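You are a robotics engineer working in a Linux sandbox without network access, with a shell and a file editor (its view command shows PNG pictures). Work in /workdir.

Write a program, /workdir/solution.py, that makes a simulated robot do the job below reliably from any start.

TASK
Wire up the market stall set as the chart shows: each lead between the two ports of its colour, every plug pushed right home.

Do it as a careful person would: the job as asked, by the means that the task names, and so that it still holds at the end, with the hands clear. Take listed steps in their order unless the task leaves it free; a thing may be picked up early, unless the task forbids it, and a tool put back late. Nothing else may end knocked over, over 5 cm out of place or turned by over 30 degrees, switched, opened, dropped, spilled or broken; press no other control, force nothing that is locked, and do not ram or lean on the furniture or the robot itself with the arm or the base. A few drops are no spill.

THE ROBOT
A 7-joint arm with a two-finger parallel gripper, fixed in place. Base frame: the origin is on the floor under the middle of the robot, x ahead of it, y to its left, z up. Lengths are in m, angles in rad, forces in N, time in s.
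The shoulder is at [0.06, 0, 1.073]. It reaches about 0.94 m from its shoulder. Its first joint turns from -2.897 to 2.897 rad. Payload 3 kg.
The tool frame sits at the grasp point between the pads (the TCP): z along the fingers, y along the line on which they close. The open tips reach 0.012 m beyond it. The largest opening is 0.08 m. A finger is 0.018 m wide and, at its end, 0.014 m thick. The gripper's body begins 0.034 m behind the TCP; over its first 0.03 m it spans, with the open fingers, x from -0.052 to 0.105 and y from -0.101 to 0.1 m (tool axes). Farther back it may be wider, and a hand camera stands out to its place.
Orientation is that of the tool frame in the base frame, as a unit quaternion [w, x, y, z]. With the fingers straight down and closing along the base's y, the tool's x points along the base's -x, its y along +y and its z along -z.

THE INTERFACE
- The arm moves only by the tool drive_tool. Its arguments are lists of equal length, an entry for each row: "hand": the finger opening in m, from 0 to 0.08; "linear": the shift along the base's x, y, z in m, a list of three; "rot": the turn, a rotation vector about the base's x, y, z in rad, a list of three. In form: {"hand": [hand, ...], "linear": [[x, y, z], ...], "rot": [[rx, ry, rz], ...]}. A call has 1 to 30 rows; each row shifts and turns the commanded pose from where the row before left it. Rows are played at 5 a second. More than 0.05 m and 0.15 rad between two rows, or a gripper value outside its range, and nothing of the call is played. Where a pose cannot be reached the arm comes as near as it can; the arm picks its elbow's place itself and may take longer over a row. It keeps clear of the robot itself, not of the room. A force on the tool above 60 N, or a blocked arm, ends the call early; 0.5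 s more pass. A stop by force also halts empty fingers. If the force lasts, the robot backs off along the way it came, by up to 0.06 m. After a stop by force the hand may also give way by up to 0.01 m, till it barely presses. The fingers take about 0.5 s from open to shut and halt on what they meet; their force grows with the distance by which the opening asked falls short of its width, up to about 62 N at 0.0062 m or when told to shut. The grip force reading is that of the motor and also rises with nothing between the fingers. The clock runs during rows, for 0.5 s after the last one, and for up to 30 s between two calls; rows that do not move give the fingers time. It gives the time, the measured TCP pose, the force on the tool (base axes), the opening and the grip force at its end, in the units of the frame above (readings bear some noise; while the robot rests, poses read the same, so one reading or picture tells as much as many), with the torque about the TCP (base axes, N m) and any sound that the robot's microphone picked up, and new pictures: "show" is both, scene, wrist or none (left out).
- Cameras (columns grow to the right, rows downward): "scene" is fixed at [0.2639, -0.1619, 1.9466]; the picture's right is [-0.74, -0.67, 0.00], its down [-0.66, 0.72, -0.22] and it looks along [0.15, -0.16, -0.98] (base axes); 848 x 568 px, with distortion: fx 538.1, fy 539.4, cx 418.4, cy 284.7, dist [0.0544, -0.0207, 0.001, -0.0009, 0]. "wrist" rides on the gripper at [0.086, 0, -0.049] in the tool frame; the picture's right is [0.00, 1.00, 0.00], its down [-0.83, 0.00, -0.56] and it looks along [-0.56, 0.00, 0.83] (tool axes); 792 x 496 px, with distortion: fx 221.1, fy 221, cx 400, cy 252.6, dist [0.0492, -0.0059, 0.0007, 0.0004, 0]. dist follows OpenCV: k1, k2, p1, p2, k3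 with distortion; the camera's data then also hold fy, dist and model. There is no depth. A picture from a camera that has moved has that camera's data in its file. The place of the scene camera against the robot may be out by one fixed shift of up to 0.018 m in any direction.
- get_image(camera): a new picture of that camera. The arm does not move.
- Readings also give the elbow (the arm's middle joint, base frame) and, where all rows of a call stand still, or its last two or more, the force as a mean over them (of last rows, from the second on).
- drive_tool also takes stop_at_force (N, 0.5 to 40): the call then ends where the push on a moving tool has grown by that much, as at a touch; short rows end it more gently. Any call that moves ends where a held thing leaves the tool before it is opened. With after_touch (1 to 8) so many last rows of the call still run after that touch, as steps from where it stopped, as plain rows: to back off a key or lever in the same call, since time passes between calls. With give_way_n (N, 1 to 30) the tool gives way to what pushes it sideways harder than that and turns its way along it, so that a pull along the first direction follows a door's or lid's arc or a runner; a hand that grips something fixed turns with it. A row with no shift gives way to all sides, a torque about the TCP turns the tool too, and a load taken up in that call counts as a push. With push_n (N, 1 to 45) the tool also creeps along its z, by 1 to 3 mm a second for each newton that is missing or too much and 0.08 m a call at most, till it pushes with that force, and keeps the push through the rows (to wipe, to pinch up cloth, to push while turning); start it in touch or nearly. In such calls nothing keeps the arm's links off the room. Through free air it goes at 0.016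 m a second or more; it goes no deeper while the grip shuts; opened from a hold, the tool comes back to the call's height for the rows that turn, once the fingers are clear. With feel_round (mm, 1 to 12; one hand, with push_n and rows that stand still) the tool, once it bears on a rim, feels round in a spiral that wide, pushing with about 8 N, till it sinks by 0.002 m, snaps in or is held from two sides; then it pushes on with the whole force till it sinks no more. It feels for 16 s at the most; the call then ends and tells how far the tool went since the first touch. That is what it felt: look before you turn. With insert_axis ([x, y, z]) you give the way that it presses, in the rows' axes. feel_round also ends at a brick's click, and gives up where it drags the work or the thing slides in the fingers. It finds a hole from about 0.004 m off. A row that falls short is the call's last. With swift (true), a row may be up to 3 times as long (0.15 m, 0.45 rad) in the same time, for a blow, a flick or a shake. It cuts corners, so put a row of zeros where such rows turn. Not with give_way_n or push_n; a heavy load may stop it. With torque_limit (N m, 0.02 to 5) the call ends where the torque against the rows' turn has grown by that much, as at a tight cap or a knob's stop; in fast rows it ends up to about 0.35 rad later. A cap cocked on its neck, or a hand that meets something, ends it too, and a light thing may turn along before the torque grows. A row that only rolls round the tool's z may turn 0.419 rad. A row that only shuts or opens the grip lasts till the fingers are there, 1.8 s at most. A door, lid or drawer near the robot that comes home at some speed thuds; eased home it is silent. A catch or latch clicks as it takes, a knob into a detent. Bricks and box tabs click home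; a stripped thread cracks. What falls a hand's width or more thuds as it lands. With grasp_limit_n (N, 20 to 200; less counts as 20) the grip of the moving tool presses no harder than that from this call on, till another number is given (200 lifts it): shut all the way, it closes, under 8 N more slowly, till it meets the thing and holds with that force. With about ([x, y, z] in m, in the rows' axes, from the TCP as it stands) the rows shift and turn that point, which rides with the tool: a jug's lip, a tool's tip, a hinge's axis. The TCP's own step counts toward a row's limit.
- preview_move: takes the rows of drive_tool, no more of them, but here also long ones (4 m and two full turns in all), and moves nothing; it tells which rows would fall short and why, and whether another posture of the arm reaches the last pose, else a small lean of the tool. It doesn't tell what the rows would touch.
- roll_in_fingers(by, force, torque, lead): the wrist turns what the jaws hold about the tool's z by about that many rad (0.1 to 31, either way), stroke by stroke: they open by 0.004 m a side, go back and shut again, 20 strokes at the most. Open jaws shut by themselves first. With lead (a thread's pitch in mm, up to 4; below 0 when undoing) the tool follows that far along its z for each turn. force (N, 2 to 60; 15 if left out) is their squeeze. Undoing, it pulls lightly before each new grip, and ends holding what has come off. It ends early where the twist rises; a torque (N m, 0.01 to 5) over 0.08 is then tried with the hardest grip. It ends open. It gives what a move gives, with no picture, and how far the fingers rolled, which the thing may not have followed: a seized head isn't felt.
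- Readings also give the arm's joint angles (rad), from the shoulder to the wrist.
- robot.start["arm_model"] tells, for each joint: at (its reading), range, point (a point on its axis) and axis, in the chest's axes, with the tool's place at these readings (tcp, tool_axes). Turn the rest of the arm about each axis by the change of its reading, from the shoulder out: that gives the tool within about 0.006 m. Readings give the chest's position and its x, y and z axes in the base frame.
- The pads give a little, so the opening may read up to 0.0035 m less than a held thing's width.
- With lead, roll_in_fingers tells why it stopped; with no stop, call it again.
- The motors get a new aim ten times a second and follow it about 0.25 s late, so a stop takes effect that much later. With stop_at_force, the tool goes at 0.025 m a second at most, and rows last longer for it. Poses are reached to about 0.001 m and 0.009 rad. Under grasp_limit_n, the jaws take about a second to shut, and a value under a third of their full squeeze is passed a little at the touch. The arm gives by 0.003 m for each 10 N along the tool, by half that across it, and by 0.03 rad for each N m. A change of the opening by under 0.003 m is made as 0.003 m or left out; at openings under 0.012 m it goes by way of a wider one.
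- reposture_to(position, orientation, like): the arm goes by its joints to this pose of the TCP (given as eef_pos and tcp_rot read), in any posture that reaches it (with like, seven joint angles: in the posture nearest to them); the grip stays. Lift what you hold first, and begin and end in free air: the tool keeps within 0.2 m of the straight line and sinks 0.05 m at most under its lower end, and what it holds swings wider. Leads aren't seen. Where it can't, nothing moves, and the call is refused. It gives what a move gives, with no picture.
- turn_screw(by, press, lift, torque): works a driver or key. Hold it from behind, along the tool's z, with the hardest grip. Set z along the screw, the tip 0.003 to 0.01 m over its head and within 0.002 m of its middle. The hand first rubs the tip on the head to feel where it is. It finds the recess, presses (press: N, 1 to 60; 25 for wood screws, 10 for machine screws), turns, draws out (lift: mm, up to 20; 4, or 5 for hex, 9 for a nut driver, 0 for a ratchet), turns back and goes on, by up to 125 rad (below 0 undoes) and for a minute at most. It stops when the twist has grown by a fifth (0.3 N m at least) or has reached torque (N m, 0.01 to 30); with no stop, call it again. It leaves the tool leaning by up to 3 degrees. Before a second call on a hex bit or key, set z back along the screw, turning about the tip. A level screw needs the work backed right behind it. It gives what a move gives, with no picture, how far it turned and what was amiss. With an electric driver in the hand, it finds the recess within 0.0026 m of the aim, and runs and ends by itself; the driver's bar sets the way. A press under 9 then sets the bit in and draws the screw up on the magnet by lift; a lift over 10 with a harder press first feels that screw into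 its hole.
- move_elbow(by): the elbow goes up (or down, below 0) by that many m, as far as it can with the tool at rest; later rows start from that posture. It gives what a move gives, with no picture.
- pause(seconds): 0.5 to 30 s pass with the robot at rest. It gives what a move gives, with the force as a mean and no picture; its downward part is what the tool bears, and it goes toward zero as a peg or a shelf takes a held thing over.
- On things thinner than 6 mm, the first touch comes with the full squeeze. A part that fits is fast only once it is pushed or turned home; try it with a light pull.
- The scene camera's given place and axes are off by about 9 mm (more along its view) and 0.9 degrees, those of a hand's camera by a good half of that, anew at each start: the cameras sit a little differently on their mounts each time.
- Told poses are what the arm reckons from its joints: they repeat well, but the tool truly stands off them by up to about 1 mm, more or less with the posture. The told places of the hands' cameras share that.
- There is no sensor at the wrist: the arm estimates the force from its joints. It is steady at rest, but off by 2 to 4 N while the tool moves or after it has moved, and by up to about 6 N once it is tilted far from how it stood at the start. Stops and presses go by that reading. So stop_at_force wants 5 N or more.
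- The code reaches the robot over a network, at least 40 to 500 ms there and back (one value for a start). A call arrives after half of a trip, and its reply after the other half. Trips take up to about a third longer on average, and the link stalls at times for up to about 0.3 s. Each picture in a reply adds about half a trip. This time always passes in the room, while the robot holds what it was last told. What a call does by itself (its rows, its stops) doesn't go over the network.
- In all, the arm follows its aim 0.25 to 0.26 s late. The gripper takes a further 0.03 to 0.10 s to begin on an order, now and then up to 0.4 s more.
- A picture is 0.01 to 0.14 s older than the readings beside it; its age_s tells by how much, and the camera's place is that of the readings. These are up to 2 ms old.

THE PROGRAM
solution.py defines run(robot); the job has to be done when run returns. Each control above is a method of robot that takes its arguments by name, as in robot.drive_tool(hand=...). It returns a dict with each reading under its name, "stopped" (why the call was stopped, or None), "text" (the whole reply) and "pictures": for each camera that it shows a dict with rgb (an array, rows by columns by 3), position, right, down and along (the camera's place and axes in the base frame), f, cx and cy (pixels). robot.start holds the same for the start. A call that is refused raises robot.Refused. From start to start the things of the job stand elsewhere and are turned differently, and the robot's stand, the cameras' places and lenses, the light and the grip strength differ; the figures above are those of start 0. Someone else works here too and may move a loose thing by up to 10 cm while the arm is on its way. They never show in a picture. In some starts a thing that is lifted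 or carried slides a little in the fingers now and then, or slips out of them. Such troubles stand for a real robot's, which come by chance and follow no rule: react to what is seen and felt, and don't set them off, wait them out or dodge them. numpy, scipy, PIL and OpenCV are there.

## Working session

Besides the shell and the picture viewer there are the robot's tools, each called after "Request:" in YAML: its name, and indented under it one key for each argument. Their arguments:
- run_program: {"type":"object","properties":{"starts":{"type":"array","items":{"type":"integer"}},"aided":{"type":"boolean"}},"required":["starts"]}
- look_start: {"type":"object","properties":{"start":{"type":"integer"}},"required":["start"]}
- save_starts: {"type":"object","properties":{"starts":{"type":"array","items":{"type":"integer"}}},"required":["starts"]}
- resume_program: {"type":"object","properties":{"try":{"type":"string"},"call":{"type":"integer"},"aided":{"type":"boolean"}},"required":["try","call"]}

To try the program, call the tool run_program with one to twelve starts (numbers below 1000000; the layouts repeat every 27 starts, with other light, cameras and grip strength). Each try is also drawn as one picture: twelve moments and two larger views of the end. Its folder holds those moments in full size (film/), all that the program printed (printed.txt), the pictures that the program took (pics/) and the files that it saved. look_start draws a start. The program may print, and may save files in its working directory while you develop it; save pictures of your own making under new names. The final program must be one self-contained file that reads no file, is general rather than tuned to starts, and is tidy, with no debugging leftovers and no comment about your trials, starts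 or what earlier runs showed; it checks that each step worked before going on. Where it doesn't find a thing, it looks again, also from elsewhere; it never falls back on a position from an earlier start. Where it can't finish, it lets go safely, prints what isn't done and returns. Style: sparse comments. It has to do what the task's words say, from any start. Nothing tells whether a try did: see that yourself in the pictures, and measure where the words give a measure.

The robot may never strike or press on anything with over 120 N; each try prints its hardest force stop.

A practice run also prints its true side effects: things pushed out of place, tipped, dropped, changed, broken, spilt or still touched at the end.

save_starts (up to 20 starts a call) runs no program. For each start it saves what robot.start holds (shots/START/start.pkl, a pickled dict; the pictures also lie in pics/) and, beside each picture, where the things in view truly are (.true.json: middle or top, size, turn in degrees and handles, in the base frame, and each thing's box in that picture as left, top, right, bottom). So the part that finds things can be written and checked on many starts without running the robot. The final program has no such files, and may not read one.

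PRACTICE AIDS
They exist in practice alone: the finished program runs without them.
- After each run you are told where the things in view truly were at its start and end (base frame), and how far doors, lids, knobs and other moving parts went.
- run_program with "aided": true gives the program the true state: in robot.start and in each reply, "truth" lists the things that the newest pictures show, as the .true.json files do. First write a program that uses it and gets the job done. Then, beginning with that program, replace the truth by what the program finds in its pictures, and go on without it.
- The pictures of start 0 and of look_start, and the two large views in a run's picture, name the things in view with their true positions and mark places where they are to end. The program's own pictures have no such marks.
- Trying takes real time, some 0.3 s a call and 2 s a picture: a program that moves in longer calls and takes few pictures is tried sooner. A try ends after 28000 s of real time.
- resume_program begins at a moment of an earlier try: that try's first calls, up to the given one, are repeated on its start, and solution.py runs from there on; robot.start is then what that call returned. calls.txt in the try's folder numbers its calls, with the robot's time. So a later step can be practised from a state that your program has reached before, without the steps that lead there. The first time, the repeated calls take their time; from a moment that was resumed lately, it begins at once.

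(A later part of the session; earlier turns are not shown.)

Request:
run_program:
  starts: [14,15,16,17,18,19,20,21,22,24,25,26]
  aided: true

```text
start 14: the program ran to its end; ended at 54 s after 20 calls; force stops 0; side effects: none; picture: runs/010_start14/film.png
truly, at the start (base frame, m): orange lead middle [0.101, 0.742, 0.748]; orange plug middle [0.187, 0.836, 0.752], turned -62.0 degrees; orange plug middle [0.227, 0.76, 0.752], turned -62.0 degrees; blue lead middle [0.291, 0.537, 0.747]; blue plug middle [0.308, 0.659, 0.75], turned -23.0 degrees; blue plug middle [0.387, 0.624, 0.75], turned -23.0 degrees; green lead middle [0.281, 0.398, 0.747]; green plug middle [0.347, 0.505, 0.75], turned -52.0 degrees; green plug middle [0.4, 0.437, 0.75], turned -52.0 degrees; yellow lead middle [0.4, 0.335, 0.748]; yellow plug middle [0.493, 0.422, 0.752], turned -67.0 degrees; yellow plug middle [0.527, 0.343, 0.752], turned -67.0 degrees; red lead middle [0.493, 0.145, 0.748]; red plug middle [0.594, 0.221, 0.751], turned -73.0 degrees; red plug middle [0.619, 0.138, 0.751], turned -73.0 degrees; stall till middle [0.56, 0.606, 0.874], turned -56.0 degrees
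truly, at the end (base frame, m): orange lead middle [0.101, 0.742, 0.748]; orange plug middle [0.187, 0.836, 0.752], turned -62.0 degrees; orange plug middle [0.227, 0.76, 0.752], turned -62.0 degrees; blue lead middle [0.291, 0.537, 0.747]; blue plug middle [0.308, 0.659, 0.75], turned -23.0 degrees; blue plug middle [0.387, 0.624, 0.75], turned -23.0 degrees; green lead middle [0.281, 0.398, 0.747]; green plug middle [0.347, 0.505, 0.75], turned -52.0 degrees; green plug middle [0.4, 0.437, 0.75], turned -52.0 degrees; yellow lead middle [0.4, 0.335, 0.748]; yellow plug middle [0.493, 0.422, 0.752], turned -67.0 degrees; yellow plug middle [0.527, 0.343, 0.752], turned -67.0 degrees; red lead middle [0.493, 0.145, 0.748]; red plug middle [0.594, 0.221, 0.751], turned -73.0 degrees; red plug middle [0.619, 0.138, 0.751], turned -73.0 degrees; battery pack middle [0.845, 0.243, 0.829], turned -46.0 degrees
oobbgygyrr 15 [-38. 123.   0.] 0 [ 18. -93.   0.] 9

start 15: the program ran to its end; ended at 46 s after 19 calls; force stops 0; side effects: none; picture: runs/010_start15/film.png
truly, at the start (base frame, m): orange lead middle [0.721, 0.034, 0.75]; orange plug middle [0.805, -0.062, 0.755], turned -159.0 degrees; orange plug middle [0.724, -0.094, 0.755], turned -159.0 degrees; blue lead middle [0.554, -0.077, 0.75]; blue plug middle [0.675, -0.111, 0.753], turned -126.0 degrees; blue plug middle [0.625, -0.181, 0.753], turned -126.0 degrees; green lead middle [0.449, -0.288, 0.752]; green plug middle [0.529, -0.387, 0.753], turned -164.0 degrees; green plug middle [0.447, -0.411, 0.753], turned -164.0 degrees; yellow lead middle [0.426, -0.132, 0.75]; yellow plug middle [0.496, -0.238, 0.755], turned -166.0 degrees; yellow plug middle [0.412, -0.258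, 0.755], turned -166.0 degrees; red lead middle [0.179, -0.39, 0.75]; red plug middle [0.304, -0.41, 0.754], turned -119.0 degrees; red plug middle [0.261, -0.485, 0.754], turned -119.0 degrees; battery pack middle [0.326, -0.736, 0.831], turned -139.0 degrees
truly, at the end (base frame, m): orange lead middle [0.721, 0.034, 0.75]; orange plug middle [0.805, -0.062, 0.755], turned -159.0 degrees; orange plug middle [0.724, -0.094, 0.755], turned -159.0 degrees; blue lead middle [0.554, -0.077, 0.75]; blue plug middle [0.675, -0.111, 0.753], turned -126.0 degrees; blue plug middle [0.625, -0.181, 0.753], turned -126.0 degrees; green lead middle [0.449, -0.288, 0.752]; green plug middle [0.529, -0.387, 0.753], turned -164.0 degrees; green plug middle [0.447, -0.411, 0.753], turned -164.0 degrees; yellow lead middle [0.426, -0.132, 0.75]; yellow plug middle [0.496, -0.238, 0.755], turned -166.0 degrees; yellow plug middle [0.412, -0.258, 0.755], turned -166.0 degrees; red lead middle [0.179, -0.39, 0.75]; red plug middle [0.304, -0.41, 0.754], turned -119.0 degrees; red plug middle [0.261, -0.485, 0.754], turned -119.0 degrees; stall cash drawer middle [1.058, -0.19, 0.795], turned -139.0 degrees
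oobbgygyrr 14 [  9. 144.   0.] 1 [ -17. -106.    0.] 0

start 16: the program ran to its end; ended at 56 s after 20 calls; force stops 0; side effects: none; picture: runs/010_start16/film.png
truly, at the start (base frame, m): orange lead middle [0.548, 0.432, 0.751]; orange plug middle [0.623, 0.533, 0.755], turned -56.0 degrees; orange plug middle [0.674, 0.463, 0.755], turned -62.0 degrees; blue lead middle [0.537, 0.378, 0.75]; blue plug middle [0.663, 0.392, 0.753], turned -100.0 degrees; blue plug middle [0.641, 0.311, 0.752], turned -103.0 degrees; green lead middle [0.571, 0.119, 0.75]; green plug middle [0.691, 0.157, 0.752], turned -92.0 degrees; green plug middle [0.688, 0.071, 0.752], turned -92.0 degrees; yellow lead middle [0.437, 0.116, 0.748]; yellow plug middle [0.545, 0.183, 0.755], turned -78.0 degrees; yellow plug middle [0.563, 0.099, 0.755], turned -78.0 degrees; red lead middle [0.619, -0.191, 0.75]; red plug middle [0.716, -0.111, 0.753], turned -70.0 degrees; red plug middle [0.745, -0.191, 0.753], turned -70.0 degrees
truly, at the end (base frame, m): orange lead middle [0.548, 0.432, 0.751]; orange plug middle [0.623, 0.533, 0.755], turned -56.0 degrees; orange plug middle [0.674, 0.463, 0.755], turned -62.0 degrees; blue lead middle [0.537, 0.378, 0.75]; blue plug middle [0.663, 0.392, 0.753], turned -100.0 degrees; blue plug middle [0.641, 0.311, 0.752], turned -103.0 degrees; green lead middle [0.571, 0.119, 0.75]; green plug middle [0.691, 0.157, 0.752], turned -92.0 degrees; green plug middle [0.688, 0.071, 0.752], turned -92.0 degrees; yellow lead middle [0.437, 0.116, 0.748]; yellow plug middle [0.545, 0.183, 0.755], turned -78.0 degrees; yellow plug middle [0.563, 0.099, 0.755], turned -78.0 degrees; red lead middle [0.619, -0.191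, 0.75]; red plug middle [0.716, -0.111, 0.753], turned -70.0 degrees; red plug middle [0.745, -0.191, 0.753], turned -70.0 degrees; battery pack middle [0.911, -0.242, 0.831], turned -85.0 degrees
oobbgygyrr 15 [-20. 129.   0.] 8 [  10. -108.   -0.] 0

start 17: the program ran to its end; ended at 49 s after 19 calls; force stops 0; side effects: none; picture: runs/010_start17/film.png
truly, at the start (base frame, m): orange lead middle [0.474, 0.664, 0.749]; orange plug middle [0.598, 0.634, 0.754], turned -123.0 degrees; orange plug middle [0.551, 0.562, 0.754], turned -123.0 degrees; blue lead middle [0.485, 0.511, 0.749]; blue plug middle [0.61, 0.503, 0.752], turned -114.0 degrees; blue plug middle [0.576, 0.424, 0.752], turned -114.0 degrees; green lead middle [0.445, 0.183, 0.749]; green plug middle [0.54, 0.266, 0.752], turned -69.0 degrees; green plug middle [0.57, 0.185, 0.752], turned -69.0 degrees; yellow lead middle [0.515, 0.068, 0.749]; yellow plug middle [0.636, 0.028, 0.754], turned -128.0 degrees; yellow plug middle [0.584, -0.04, 0.754], turned -128.0 degrees; red lead middle [0.359, 0.067, 0.749]; red plug middle [0.483, 0.053, 0.753], turned -116.0 degrees; red plug middle [0.446, -0.024, 0.753], turned -116.0 degrees
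truly, at the end (base frame, m): orange lead middle [0.474, 0.664, 0.749]; orange plug middle [0.598, 0.634, 0.754], turned -123.0 degrees; orange plug middle [0.551, 0.562, 0.754], turned -123.0 degrees; blue lead middle [0.485, 0.511, 0.749]; blue plug middle [0.61, 0.503, 0.752], turned -114.0 degrees; blue plug middle [0.576, 0.424, 0.752], turned -114.0 degrees; green lead middle [0.445, 0.183, 0.749]; green plug middle [0.54, 0.266, 0.752], turned -69.0 degrees; green plug middle [0.57, 0.185, 0.752], turned -69.0 degrees; yellow lead middle [0.515, 0.068, 0.749]; yellow plug middle [0.636, 0.028, 0.754], turned -128.0 degrees; yellow plug middle [0.584, -0.04, 0.754], turned -128.0 degrees; red lead middle [0.359, 0.067, 0.749]; red plug middle [0.483, 0.053, 0.753], turned -116.0 degrees; red plug middle [0.446, -0.024, 0.753], turned -116.0 degrees; stall cash drawer middle [0.806, 0.688, 0.794], turned -88.0 degrees
oobbgygyrr 14 [  0. 144.   0.] 2 [  29. -109.   -0.] -11

start 18: the program ran to its end; ended at 51 s after 20 calls; force stops 0; side effects: none; picture: runs/010_start18/film.png
truly, at the start (base frame, m): orange lead middle [0.38, 0.59, 0.747]; orange plug middle [0.5, 0.631, 0.751], turned -91.0 degrees; orange plug middle [0.499, 0.545, 0.751], turned -91.0 degrees; blue lead middle [0.448, 0.517, 0.746]; blue plug middle [0.565, 0.564, 0.749], turned -88.0 degrees; blue plug middle [0.567, 0.478, 0.749], turned -88.0 degrees; green lead middle [0.422, 0.312, 0.746]; green plug middle [0.548, 0.326, 0.749], turned -104.0 degrees; green plug middle [0.527, 0.242, 0.749], turned -104.0 degrees; yellow lead middle [0.45, 0.055, 0.747]; yellow plug middle [0.561, 0.115, 0.751], turned -81.0 degrees; yellow plug middle [0.575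, 0.03, 0.751], turned -81.0 degrees; red lead middle [0.361, -0.018, 0.746]; red plug middle [0.48, 0.023, 0.75], turned -91.0 degrees; red plug middle [0.479, -0.063, 0.75], turned -91.0 degrees
truly, at the end (base frame, m): orange lead middle [0.38, 0.59, 0.747]; orange plug middle [0.5, 0.631, 0.751], turned -91.0 degrees; orange plug middle [0.499, 0.545, 0.751], turned -91.0 degrees; blue lead middle [0.448, 0.517, 0.746]; blue plug middle [0.565, 0.564, 0.749], turned -88.0 degrees; blue plug middle [0.567, 0.478, 0.749], turned -88.0 degrees; green lead middle [0.422, 0.312, 0.746]; green plug middle [0.548, 0.326, 0.749], turned -104.0 degrees; green plug middle [0.527, 0.242, 0.749], turned -104.0 degrees; yellow lead middle [0.45, 0.055, 0.747]; yellow plug middle [0.561, 0.115, 0.751], turned -81.0 degrees; yellow plug middle [0.575, 0.03, 0.751], turned -81.0 degrees; red lead middle [0.361, -0.018, 0.746]; red plug middle [0.48, 0.023, 0.75], turned -91.0 degrees; red plug middle [0.479, -0.063, 0.75], turned -91.0 degrees; battery pack middle [0.784, -0.197, 0.827], turned -80.0 degrees
oobbgygyrr 15 [  8. 133.   1.] -4 [  10. -113.    0.] 7

start 19: the program ran to its end; ended at 50 s after 20 calls; force stops 0; side effects: none; picture: runs/010_start19/film.png
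truly, at the start (base frame, m): orange lead middle [0.387, 0.35, 0.749]; orange plug middle [0.513, 0.367, 0.757], turned -102.0 degrees; orange plug middle [0.495, 0.283, 0.757], turned -102.0 degrees; blue lead middle [0.463, 0.165, 0.752]; blue plug middle [0.59, 0.158, 0.754], turned -113.0 degrees; blue plug middle [0.553, 0.08, 0.754], turned -112.0 degrees; green lead middle [0.467, 0.18, 0.753]; green plug middle [0.582, 0.209, 0.754], turned -96.0 degrees; green plug middle [0.588, 0.126, 0.754], turned -100.0 degrees; yellow lead middle [0.37, -0.124, 0.752]; yellow plug middle [0.467, -0.042, 0.757], turned -70.0 degrees; yellow plug middle [0.497, -0.123, 0.757], turned -70.0 degrees; red lead middle [0.4, -0.319, 0.752]; red plug middle [0.517, -0.271, 0.755], turned -88.0 degrees; red plug middle [0.521, -0.357, 0.755], turned -88.0 degrees
truly, at the end (base frame, m): orange lead middle [0.387, 0.35, 0.749]; orange plug middle [0.513, 0.367, 0.757], turned -102.0 degrees; orange plug middle [0.495, 0.283, 0.757], turned -102.0 degrees; blue lead middle [0.463, 0.165, 0.752]; blue plug middle [0.59, 0.158, 0.754], turned -113.0 degrees; blue plug middle [0.553, 0.08, 0.754], turned -112.0 degrees; green lead middle [0.467, 0.18, 0.753]; green plug middle [0.582, 0.209, 0.754], turned -96.0 degrees; green plug middle [0.588, 0.126, 0.754], turned -100.0 degrees; yellow lead middle [0.37, -0.124, 0.752]; yellow plug middle [0.467, -0.042, 0.757], turned -70.0 degrees; yellow plug middle [0.497, -0.123, 0.757], turned -70.0 degrees; red lead middle [0.4, -0.319, 0.752]; red plug middle [0.517, -0.271, 0.755], turned -88.0 degrees; red plug middle [0.521, -0.357, 0.755], turned -88.0 degrees; battery pack middle [0.692, -0.457, 0.833], turned -118.0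 degrees
oobbgygyrr 15 [ -4. 142.   0.] -1 [ 56. -94.   0.] -13

start 20: the program ran to its end; ended at 49 s after 20 calls; force stops 0; side effects: none; picture: runs/010_start20/film.png
truly, at the start (base frame, m): orange lead middle [0.444, 0.516, 0.733]; orange plug middle [0.547, 0.59, 0.738], turned -74.0 degrees; orange plug middle [0.571, 0.508, 0.738], turned -74.0 degrees; blue lead middle [0.506, 0.356, 0.733]; blue plug middle [0.615, 0.419, 0.736], turned -80.0 degrees; blue plug middle [0.63, 0.335, 0.736], turned -80.0 degrees; green lead middle [0.475, 0.165, 0.733]; green plug middle [0.575, 0.242, 0.736], turned -73.0 degrees; green plug middle [0.601, 0.16, 0.736], turned -73.0 degrees; yellow lead middle [0.546, -0.018, 0.734]; yellow plug middle [0.673, 0.0, 0.738], turned -104.0 degrees; yellow plug middle [0.652, -0.084, 0.738], turned -101.0 degrees; red lead middle [0.471, 0.006, 0.733]; red plug middle [0.594, 0.042, 0.737], turned -96.0 degrees; red plug middle [0.586, -0.043, 0.737], turned -95.0 degrees
truly, at the end (base frame, m): orange lead middle [0.444, 0.516, 0.733]; orange plug middle [0.547, 0.59, 0.738], turned -74.0 degrees; orange plug middle [0.571, 0.508, 0.738], turned -74.0 degrees; blue lead middle [0.506, 0.356, 0.733]; blue plug middle [0.615, 0.419, 0.736], turned -80.0 degrees; blue plug middle [0.63, 0.335, 0.736], turned -80.0 degrees; green lead middle [0.475, 0.165, 0.733]; green plug middle [0.575, 0.242, 0.736], turned -73.0 degrees; green plug middle [0.601, 0.16, 0.736], turned -73.0 degrees; yellow lead middle [0.546, -0.018, 0.734]; yellow plug middle [0.673, 0.0, 0.738], turned -104.0 degrees; yellow plug middle [0.652, -0.084, 0.738], turned -101.0 degrees; red lead middle [0.471, 0.006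, 0.733]; red plug middle [0.594, 0.042, 0.737], turned -96.0 degrees; red plug middle [0.586, -0.043, 0.737], turned -95.0 degrees; battery pack middle [0.855, -0.233, 0.815], turned -80.0 degrees
oobbgygyrr 15 [  0. 135.   0.] 0 [   8. -103.    0.] 6

start 21: the program ran to its end; ended at 49 s after 20 calls; force stops 0; side effects: none; picture: runs/010_start21/film.png
truly, at the start (base frame, m): orange lead middle [0.534, 0.43, 0.736]; orange plug middle [0.66, 0.446, 0.741], turned -102.0 degrees; orange plug middle [0.642, 0.362, 0.741], turned -102.0 degrees; blue lead middle [0.537, 0.213, 0.736]; blue plug middle [0.615, 0.308, 0.739], turned -64.0 degrees; blue plug middle [0.663, 0.235, 0.739], turned -58.0 degrees; green lead middle [0.538, 0.188, 0.738]; green plug middle [0.666, 0.178, 0.74], turned -119.0 degrees; green plug middle [0.625, 0.103, 0.739], turned -113.0 degrees; yellow lead middle [0.455, -0.057, 0.736]; yellow plug middle [0.571, -0.004, 0.741], turned -85.0 degrees; yellow plug middle [0.578, -0.09, 0.741], turned -85.0 degrees; red lead middle [0.311, -0.109, 0.733]; red plug middle [0.433, -0.076, 0.74], turned -94.0 degrees; red plug middle [0.425, -0.162, 0.74], turned -95.0 degrees; stall till middle [0.782, 0.075, 0.863], turned -101.0 degrees
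truly, at the end (base frame, m): orange lead middle [0.534, 0.43, 0.736]; orange plug middle [0.66, 0.446, 0.741], turned -102.0 degrees; orange plug middle [0.642, 0.362, 0.741], turned -102.0 degrees; blue lead middle [0.537, 0.213, 0.736]; blue plug middle [0.615, 0.308, 0.739], turned -64.0 degrees; blue plug middle [0.663, 0.235, 0.739], turned -58.0 degrees; green lead middle [0.538, 0.188, 0.738]; green plug middle [0.666, 0.178, 0.74], turned -119.0 degrees; green plug middle [0.625, 0.103, 0.739], turned -113.0 degrees; yellow lead middle [0.455, -0.057, 0.736]; yellow plug middle [0.571, -0.004, 0.741], turned -85.0 degrees; yellow plug middle [0.578, -0.09, 0.741], turned -85.0 degrees; red lead middle [0.311, -0.109, 0.733]; red plug middle [0.433, -0.076, 0.74], turned -94.0 degrees; red plug middle [0.425, -0.162, 0.74], turned -95.0 degrees; battery pack middle [0.676, -0.419, 0.818], turned -116.0 degrees
oobbgygyrr 15 [  0. 135.   0.] 1 [-12. -93.   0.] -16

start 22: the program ran to its end; ended at 53 s after 20 calls; force stops 0; side effects: none; picture: runs/010_start22/film.png
truly, at the start (base frame, m): orange lead middle [0.14, 0.522, 0.737]; orange plug middle [0.166, 0.647, 0.742], turned -32.0 degrees; orange plug middle [0.239, 0.602, 0.742], turned -32.0 degrees; blue lead middle [0.208, 0.381, 0.737]; blue plug middle [0.279, 0.485, 0.74], turned -54.0 degrees; blue plug middle [0.329, 0.415, 0.74], turned -54.0 degrees; green lead middle [0.491, 0.221, 0.737]; green plug middle [0.457, 0.342, 0.74], turned -4.0 degrees; green plug middle [0.542, 0.335, 0.74], turned -4.0 degrees; yellow lead middle [0.496, 0.128, 0.738]; yellow plug middle [0.487, 0.255, 0.742], turned -16.0 degrees; yellow plug middle [0.57, 0.231, 0.742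], turned -16.0 degrees; red lead middle [0.591, 0.046, 0.737]; red plug middle [0.618, 0.169, 0.741], turned -32.0 degrees; red plug middle [0.69, 0.122, 0.741], turned -32.0 degrees; stall till middle [0.55, 0.532, 0.864], turned -40.0 degrees
truly, at the end (base frame, m): orange lead middle [0.14, 0.522, 0.737]; orange plug middle [0.166, 0.647, 0.742], turned -32.0 degrees; orange plug middle [0.239, 0.602, 0.742], turned -32.0 degrees; blue lead middle [0.208, 0.381, 0.737]; blue plug middle [0.279, 0.485, 0.74], turned -54.0 degrees; blue plug middle [0.329, 0.415, 0.74], turned -54.0 degrees; green lead middle [0.491, 0.221, 0.737]; green plug middle [0.457, 0.342, 0.74], turned -4.0 degrees; green plug middle [0.542, 0.335, 0.74], turned -4.0 degrees; yellow lead middle [0.496, 0.128, 0.738]; yellow plug middle [0.487, 0.255, 0.742], turned -16.0 degrees; yellow plug middle [0.57, 0.231, 0.742], turned -16.0 degrees; red lead middle [0.591, 0.046, 0.737]; red plug middle [0.618, 0.169, 0.741], turned -32.0 degrees; red plug middle [0.69, 0.122, 0.741], turned -32.0 degrees; battery pack middle [0.966, 0.224, 0.819], turned -64.0 degrees
oobbgygyrr 15 [ 24. 124.   0.] 5 [ 48. -95.   0.] -24

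start 24: the program ran to its end; ended at 58 s after 20 calls; force stops 0; side effects: none; picture: runs/010_start24/film.png
truly, at the start (base frame, m): orange lead middle [0.607, 0.438, 0.75]; orange plug middle [0.735, 0.442, 0.755], turned -108.0 degrees; orange plug middle [0.708, 0.36, 0.755], turned -108.0 degrees; blue lead middle [0.508, 0.221, 0.75]; blue plug middle [0.615, 0.286, 0.752], turned -79.0 degrees; blue plug middle [0.632, 0.202, 0.752], turned -79.0 degrees; green lead middle [0.578, 0.152, 0.752]; green plug middle [0.704, 0.158, 0.752], turned -109.0 degrees; green plug middle [0.675, 0.076, 0.752], turned -109.0 degrees; yellow lead middle [0.458, -0.036, 0.75]; yellow plug middle [0.573, 0.019, 0.755], turned -84.0 degrees; yellow plug middle [0.582, -0.067, 0.755], turned -84.0 degrees; red lead middle [0.437, -0.294, 0.75]; red plug middle [0.543, -0.227, 0.753], turned -78.0 degrees; red plug middle [0.561, -0.311, 0.753], turned -78.0 degrees
truly, at the end (base frame, m): orange lead middle [0.607, 0.438, 0.75]; orange plug middle [0.735, 0.442, 0.755], turned -108.0 degrees; orange plug middle [0.708, 0.36, 0.755], turned -108.0 degrees; blue lead middle [0.508, 0.221, 0.75]; blue plug middle [0.615, 0.286, 0.752], turned -79.0 degrees; blue plug middle [0.632, 0.202, 0.752], turned -79.0 degrees; green lead middle [0.578, 0.152, 0.752]; green plug middle [0.704, 0.158, 0.752], turned -109.0 degrees; green plug middle [0.675, 0.076, 0.752], turned -109.0 degrees; yellow lead middle [0.458, -0.036, 0.75]; yellow plug middle [0.573, 0.019, 0.755], turned -84.0 degrees; yellow plug middle [0.582, -0.067, 0.755], turned -84.0 degrees; red lead middle [0.437, -0.294, 0.75]; red plug middle [0.543, -0.227, 0.753], turned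 -78.0 degrees; red plug middle [0.561, -0.311, 0.753], turned -78.0 degrees; battery pack middle [0.73, -0.426, 0.831], turned -117.0 degrees
oobbgygyrr 15 [-16. 143.  -0.] 1 [   4. -109.   -0.] -15

start 25: the program ran to its end; ended at 47 s after 19 calls; force stops 0; side effects: none; picture: runs/010_start25/film.png
truly, at the start (base frame, m): orange lead middle [0.74, 0.088, 0.738]; orange plug middle [0.831, -0.001, 0.743], turned -154.0 degrees; orange plug middle [0.754, -0.039, 0.743], turned -154.0 degrees; blue lead middle [0.594, -0.121, 0.738]; blue plug middle [0.718, -0.111, 0.74], turned -104.0 degrees; blue plug middle [0.698, -0.195, 0.74], turned -105.0 degrees; green lead middle [0.51, -0.214, 0.738]; green plug middle [0.621, -0.276, 0.74], turned -139.0 degrees; green plug middle [0.554, -0.329, 0.74], turned -142.0 degrees; yellow lead middle [0.386, -0.31, 0.738]; yellow plug middle [0.491, -0.382, 0.743], turned -144.0 degrees; yellow plug middle [0.421, -0.432, 0.743], turned -144.0 degrees; red lead middle [0.183, -0.433, 0.738]; red plug middle [0.304, -0.468, 0.741], turned -126.0 degrees; red plug middle [0.253, -0.538, 0.741], turned -126.0 degrees
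truly, at the end (base frame, m): orange lead middle [0.74, 0.088, 0.738]; orange plug middle [0.831, -0.001, 0.743], turned -154.0 degrees; orange plug middle [0.754, -0.039, 0.743], turned -154.0 degrees; blue lead middle [0.594, -0.121, 0.738]; blue plug middle [0.718, -0.111, 0.74], turned -104.0 degrees; blue plug middle [0.698, -0.195, 0.74], turned -105.0 degrees; green lead middle [0.51, -0.214, 0.738]; green plug middle [0.621, -0.276, 0.74], turned -139.0 degrees; green plug middle [0.554, -0.329, 0.74], turned -142.0 degrees; yellow lead middle [0.386, -0.31, 0.738]; yellow plug middle [0.491, -0.382, 0.743], turned -144.0 degrees; yellow plug middle [0.421, -0.432, 0.743], turned -144.0 degrees; red lead middle [0.183, -0.433, 0.738]; red plug middle [0.304, -0.468, 0.741], turned -126.0 degrees; red plug middle [0.253, -0.538, 0.741], turned -126.0 degrees; stall cash drawer middle [1.022, -0.112, 0.783], turned -127.0 degrees
oobbgygyrr 14 [-27. 129.   0.] 11 [  33. -109.   -0.] 11

start 26: the program ran to its end; ended at 44 s after 19 calls; force stops 0; side effects: none; picture: runs/010_start26/film.png
truly, at the start (base frame, m): orange lead middle [0.1, 0.594, 0.74]; orange plug middle [0.126, 0.719, 0.745], turned -31.0 degrees; orange plug middle [0.199, 0.674, 0.745], turned -31.0 degrees; blue lead middle [0.248, 0.447, 0.74]; blue plug middle [0.279, 0.569, 0.743], turned -33.0 degrees; blue plug middle [0.349, 0.52, 0.743], turned -39.0 degrees; green lead middle [0.361, 0.416, 0.74]; green plug middle [0.42, 0.529, 0.743], turned -48.0 degrees; green plug middle [0.475, 0.463, 0.743], turned -48.0 degrees; yellow lead middle [0.448, 0.294, 0.74]; yellow plug middle [0.542, 0.38, 0.745], turned -68.0 degrees; yellow plug middle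 [0.575, 0.3, 0.745], turned -68.0 degrees; red lead middle [0.566, 0.164, 0.74]; red plug middle [0.676, 0.225, 0.744], turned -81.0 degrees; red plug middle [0.69, 0.14, 0.744], turned -81.0 degrees
truly, at the end (base frame, m): orange lead middle [0.1, 0.594, 0.74]; orange plug middle [0.126, 0.719, 0.745], turned -31.0 degrees; orange plug middle [0.199, 0.674, 0.745], turned -31.0 degrees; blue lead middle [0.248, 0.447, 0.74]; blue plug middle [0.279, 0.569, 0.743], turned -33.0 degrees; blue plug middle [0.349, 0.52, 0.743], turned -39.0 degrees; green lead middle [0.361, 0.416, 0.74]; green plug middle [0.42, 0.529, 0.743], turned -48.0 degrees; green plug middle [0.475, 0.463, 0.743], turned -48.0 degrees; yellow lead middle [0.448, 0.294, 0.74]; yellow plug middle [0.542, 0.38, 0.745], turned -68.0 degrees; yellow plug middle [0.575, 0.3, 0.745], turned -68.0 degrees; red lead middle [0.566, 0.164, 0.74]; red plug middle [0.676, 0.225, 0.744], turned -81.0 degrees; red plug middle [0.69, 0.14, 0.744], turned -81.0 degrees; stall cash drawer middle [0.284, 0.912, 0.785], turned -43.0 degrees
oobbgygyrr 14 [-12. 124.   0.] 3 [ 51. -86.   2.] -2
```

```bash
cd /workdir && ls && ls runs && cat src/10_core.py src/20_ports.py
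```

```text
base.py
exp1.py
exp2.py
exp3.py
lib.py
m1.py
m2.py
montage.py
pics
runs
shots
solution.py
src
start0
t1.py
t2.py
t3.py
t4.py
t5.py
t6.py
viz
002_start1
004_start23
005_start0
005_start14
005_start23
006_start0
006_start14
006_start23
007_start23
008_start11
009_start1
009_start10
009_start12
009_start13
009_start2
009_start3
009_start4
009_start5
009_start6
009_start7
009_start8
009_start9
010_start14
010_start15
010_start16
010_start17
010_start18
010_start19
010_start20
010_start21
010_start22
010_start24
010_start25
010_start26
"""Wires up the stall: each lead goes between the two ports of its colour."""
import itertools
from collections import namedtuple

import cv2
import numpy as np
from scipy import ndimage
from scipy.optimize import least_squares, linear_sum_assignment
from scipy.spatial.transform import Rotation

UP = np.array([0.0, 0.0, 1.0])

# hue and hue range in degrees, hole in square mm, plug body and nose in m
Kind = namedtuple("Kind", "hue hues hole width height nose")
KINDS = {
    "orange": Kind(21, (12, 35), 143, 0.015, 0.015, 0.013),
    "blue": Kind(218, (195, 250), 103, 0.017, 0.010, 0.009),
    "green": Kind(117, (85, 165), 100, 0.017, 0.010, 0.009),
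    "yellow": Kind(45, (35, 72), 143, 0.015, 0.015, 0.013),
    "red": Kind(0, (-30, 12), 48, 0.012, 0.012, 0.010),
}
BODY = 0.028
BOOT = 0.010
LEAD_SPAN = 0.30
PORT_HEIGHT = 0.040


# ---------------------------------------------------------------- geometry

def heading(yaw):
    return np.array([np.cos(yaw), np.sin(yaw), 0.0])


def bearing(v):
    return float(np.arctan2(v[1], v[0]))


def wrap(angle, period=2 * np.pi):
    return (angle + period / 2) % period - period / 2


def turn(rotvec):
    return cv2.Rodrigues(np.asarray(rotvec, float))[0]


def frame(yaw, pitch=0.0, roll=0.0):
    """Columns: ahead, left, up. Positive pitch dips the nose."""
    return turn([0, 0, yaw]) @ turn([0, pitch, 0]) @ turn([roll, 0, 0])


def tool_axes(yaw, tilt, roll=0.0):
    """Fingers down, leaning ahead by tilt, with the camera behind them."""
    return frame(yaw, 0.0, roll) @ turn([0, np.pi - tilt, 0])


def sample(image, uv):
    uv = np.asarray(uv, np.float32)
    flat = uv.reshape(-1, 2)
    padded = np.zeros((-(-max(len(flat), 1) // 256) * 256, 2), np.float32)
    padded[:len(flat)] = flat
    out = cv2.remap(image, padded.reshape(-1, 256, 2), None, cv2.INTER_LINEAR)
    return out.reshape((-1,) + image.shape[2:])[:len(flat)].reshape(uv.shape[:-1] + image.shape[2:])


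def disc(radius):
    return cv2.getStructuringElement(cv2.MORPH_ELLIPSE, (2 * radius + 1, 2 * radius + 1))


# ---------------------------------------------------------------- camera

class Lens:
    """What is learnt about the wrist camera: its error on the mount and its colour cast."""

    def __init__(self):
        self.error = np.zeros(6)
        self.white = None


class View:
    def __init__(self, picture, lens):
        self.lens = lens
        self.rgb = np.asarray(picture["rgb"], np.uint8)
        self.told_place = np.array(picture["position"], float)
        axes = np.column_stack([picture["right"], picture["down"], picture["along"]])
        self.told_axes = Rotation.from_matrix(axes).as_matrix()
        self.focal = np.array([picture["f"], picture.get("fy", picture["f"])], float)
        self.middle = np.array([picture["cx"], picture["cy"]], float)
        self.dist = np.array(picture.get("dist", np.zeros(5)), float)
        self._hsv = None

    @property
    def place(self):
        return self.told_place + self.told_axes @ self.lens.error[:3]

    @property
    def axes(self):
        return self.told_axes @ turn(self.lens.error[3:])

    def distort(self, n):
        k1, k2, p1, p2, k3 = self.dist
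        x, y = n[..., 0], n[..., 1]
        r2 = np.minimum(x * x + y * y, 6.0)
        gain = 1 + r2 * (k1 + r2 * (k2 + r2 * k3))
        return np.stack([x * gain + 2 * p1 * x * y + p2 * (r2 + 2 * x * x),
                         y * gain + p1 * (r2 + 2 * y * y) + 2 * p2 * x * y], -1)

    def to_pixels(self, n):
        return self.distort(n) * self.focal + self.middle

    def to_plane(self, uv):
        target = (np.asarray(uv, float) - self.middle) / self.focal
        n = target.copy()
        for _ in range(10):
            n += 0.9 * (target - self.distort(n))
        return n

    def project(self, points):
        c = (points - self.place) @ self.axes
        return self.to_pixels(np.clip(c[..., :2] / np.maximum(c[..., 2:], 1e-4), -9, 9))

    def rays(self, uv):
        n = self.to_plane(uv)
        return np.concatenate([n, np.ones_like(n[..., :1])], -1) @ self.axes.T

    def on_level(self, uv, z):
        d = self.rays(uv)
        return self.place + d * (z - self.place[2]) / np.minimum(d[..., 2:], -1e-3)

    def shows(self, uv, margin=2):
        size = np.array(self.rgb.shape[1::-1])
        return np.all((uv > margin) & (uv < size - 1 - margin), -1)

    @property
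    def hsv(self):
        if self._hsv is None:
            rgb = cv2.GaussianBlur(self.rgb.astype(np.float32), (0, 0), 0.6)
            white = grey_of(self.rgb) if self.lens.white is None else self.lens.white
            hsv = cv2.cvtColor(rgb * np.float32(white.mean() / white / 255), cv2.COLOR_RGB2HSV)
            hsv[..., 0] = (hsv[..., 0] + 60) % 360 - 60
            self._hsv = hsv
        return self._hsv

    def mask(self, hues, saturation=0.38):
        h, s, v = np.moveaxis(self.hsv, -1, 0)
        return ((h >= hues[0]) & (h < hues[1]) & (s > saturation) & (s * v > 0.1)).astype(np.uint8)


def grey_of(rgb):
    """The commonest pale tint in a picture, which is that of the table."""
    px = rgb[::4, ::4].reshape(-1, 3).astype(float)
    px = px[(px.min(1) > 0.7 * px.max(1)) & (px.min(1) > 70) & (px.max(1) < 250)]
    if len(px) < 100:
        return np.ones(3)
    tint = px / px.mean(1, keepdims=True)
    grey = np.median(tint, 0)
    for _ in range(4):
        gap = np.linalg.norm(tint - grey, axis=1)
        grey = tint[gap <= np.percentile(gap, 40)].mean(0)
    return grey


# ---------------------------------------------------------------- ports

PATCH = np.array([0.0, 0.030, 0.026])
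SQUARE = np.array([[0, 1, 1], [0, -1, 1], [0, -1, -1], [0, 1, -1]]) / 2.0
PORT_HUES = [(-60, 78), (78, 180), (180, 280)]


def edge_offsets(image, uv, normal, reach):
    """How far out along the normals an image falls from 1 to 0, and its values either side."""
    steps = np.arange(-reach, reach + 0.01, 0.25)
    profile = sample(image, uv[:, None] + steps[:, None] * normal[:, None])
    inner, outer = profile[:, :3].mean(1), profile[:, -3:].mean(1)
    share = (profile - outer[:, None]) / np.maximum(inner - outer, 0.2)[:, None]
    return np.clip((share - 0.2) / 0.6, 0, 1).sum(1) * 0.25 - reach - 0.125, inner, outer


def tint_image(view, inside, outside):
    """1 for the colour found at the inside pixels, 0 for any shade of that at the outside ones."""
    rgb = view.rgb.astype(np.float32)
    colour = np.median(sample(rgb, inside), 0)
    ground = np.median(sample(rgb, outside), 0) + 40
    weights = colour - ground * (colour @ ground) / (ground @ ground)
    return rgb @ np.float32(weights / max(weights @ colour, 1.0))


def sharpen_quad(view, quad):
    middle = quad.mean(0)
    ring = np.r_[quad, (quad + np.roll(quad, 1, 0)) / 2] - middle
    image = tint_image(view, middle + 0.7 * ring, middle + 1.35 * ring)
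    for _ in range(3):
        lines = []
        sides = np.linalg.norm(quad - np.roll(quad, -1, 0), axis=1)
        if sides.min() < 5:
            return None
        for a, b, length in zip(quad, np.roll(quad, -1, 0), sides):
            normal = np.array([b[1] - a[1], a[0] - b[0]]) / length
            depth = normal @ (a - quad.mean(0))
            normal *= np.sign(depth)
            uv = a + np.linspace(0.18, 0.82, max(6, int(length * 0.7)))[:, None] * (b - a)
            reach = np.clip(np.round(abs(depth) * 1.6) / 4, 2, 4)
            n = view.to_plane(uv + edge_offsets(image, uv, normal[None], reach)[0][:, None] * normal)
            across = np.linalg.svd(n - n.mean(0), full_matrices=False)[2][1]
            if np.std(n @ across) * view.focal[0] > 0.35:
                return None
            lines.append([*across, -across @ n.mean(0)])
        corners = np.cross(np.roll(lines, 1, 0), lines)
        if np.abs(corners[:, 2]).min() < 0.2:
            return None
        quad = view.to_pixels(corners[:, :2] / corners[:, 2:])
    return quad


def patch_corners(pose):
    return pose[:3] + (PATCH * SQUARE) @ frame(pose[3]).T


def measure_patch(view, quad):
    rays = view.rays(quad)
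    rays /= np.linalg.norm(rays, axis=1, keepdims=True)
    yaw = bearing(rays.mean(0))
    local = rays @ frame(yaw)
    by_side = np.argsort(local[:, 1] / local[:, 0])
    right, left = (sorted(pair, key=lambda i: local[i, 2]) for pair in (by_side[:2], by_side[2:]))
    quad = quad[[left[1], right[1], right[0], left[0]]]
    guess = view.place + rays.mean(0) * PATCH[1] * 1.2 / np.linalg.norm(rays[0] - rays[2])
    fit = least_squares(lambda x: (view.project(patch_corners(x)) - quad).ravel(), [*guess, yaw],
                        x_scale=[0.01, 0.01, 0.01, 0.3], max_nfev=30)
    size = np.sqrt(cv2.contourArea(np.float32(quad)))
    if np.abs(fit.fun).max() > 0.5 + 0.02 * size:
        return None
    up, side = np.mgrid[-0.009:0.00901:0.0005, -0.011:0.01101:0.0005]
    uv = view.project(fit.x[:3] + np.stack([0 * up, side, up], -1) @ frame(fit.x[3]).T)
    hsv = sample(view.hsv, uv)
    rim = (np.abs(up) > 0.0075) | (np.abs(side) > 0.0095)
    chroma = hsv[..., 1] * hsv[..., 2]
    dark = np.clip(1 - chroma / np.median(chroma[rim]), 0, 1)
    if dark[np.hypot(up, side) < 0.0015].mean() < 0.25:
        return None
    return {"hue": np.median(hsv[..., 0][rim]), "hole": dark[~rim].sum() * 0.25, "quad": quad, "size": size,
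            "pose": fit.x, "view": view}


def find_patches(view):
    """Upright coloured patches with a dark hole in the middle."""
    found = []
    for hues in PORT_HUES:
        for contour in cv2.findContours(view.mask(hues), cv2.RETR_EXTERNAL, cv2.CHAIN_APPROX_SIMPLE)[0]:
            hull = cv2.convexHull(contour)
            area = cv2.contourArea(hull)
            if not 70 < area < 12000 or cv2.contourArea(contour) < 0.75 * area or len(hull) < 4:
                continue
            quad = cv2.approxPolyN(hull.astype(np.float32), 4).reshape(-1, 2).astype(float)
            quad = sharpen_quad(view, quad) if len(quad) == 4 and view.shows(quad, 5).all() else None
            found.append(None if quad is None else measure_patch(view, quad))
    return [patch for patch in found if patch]
```

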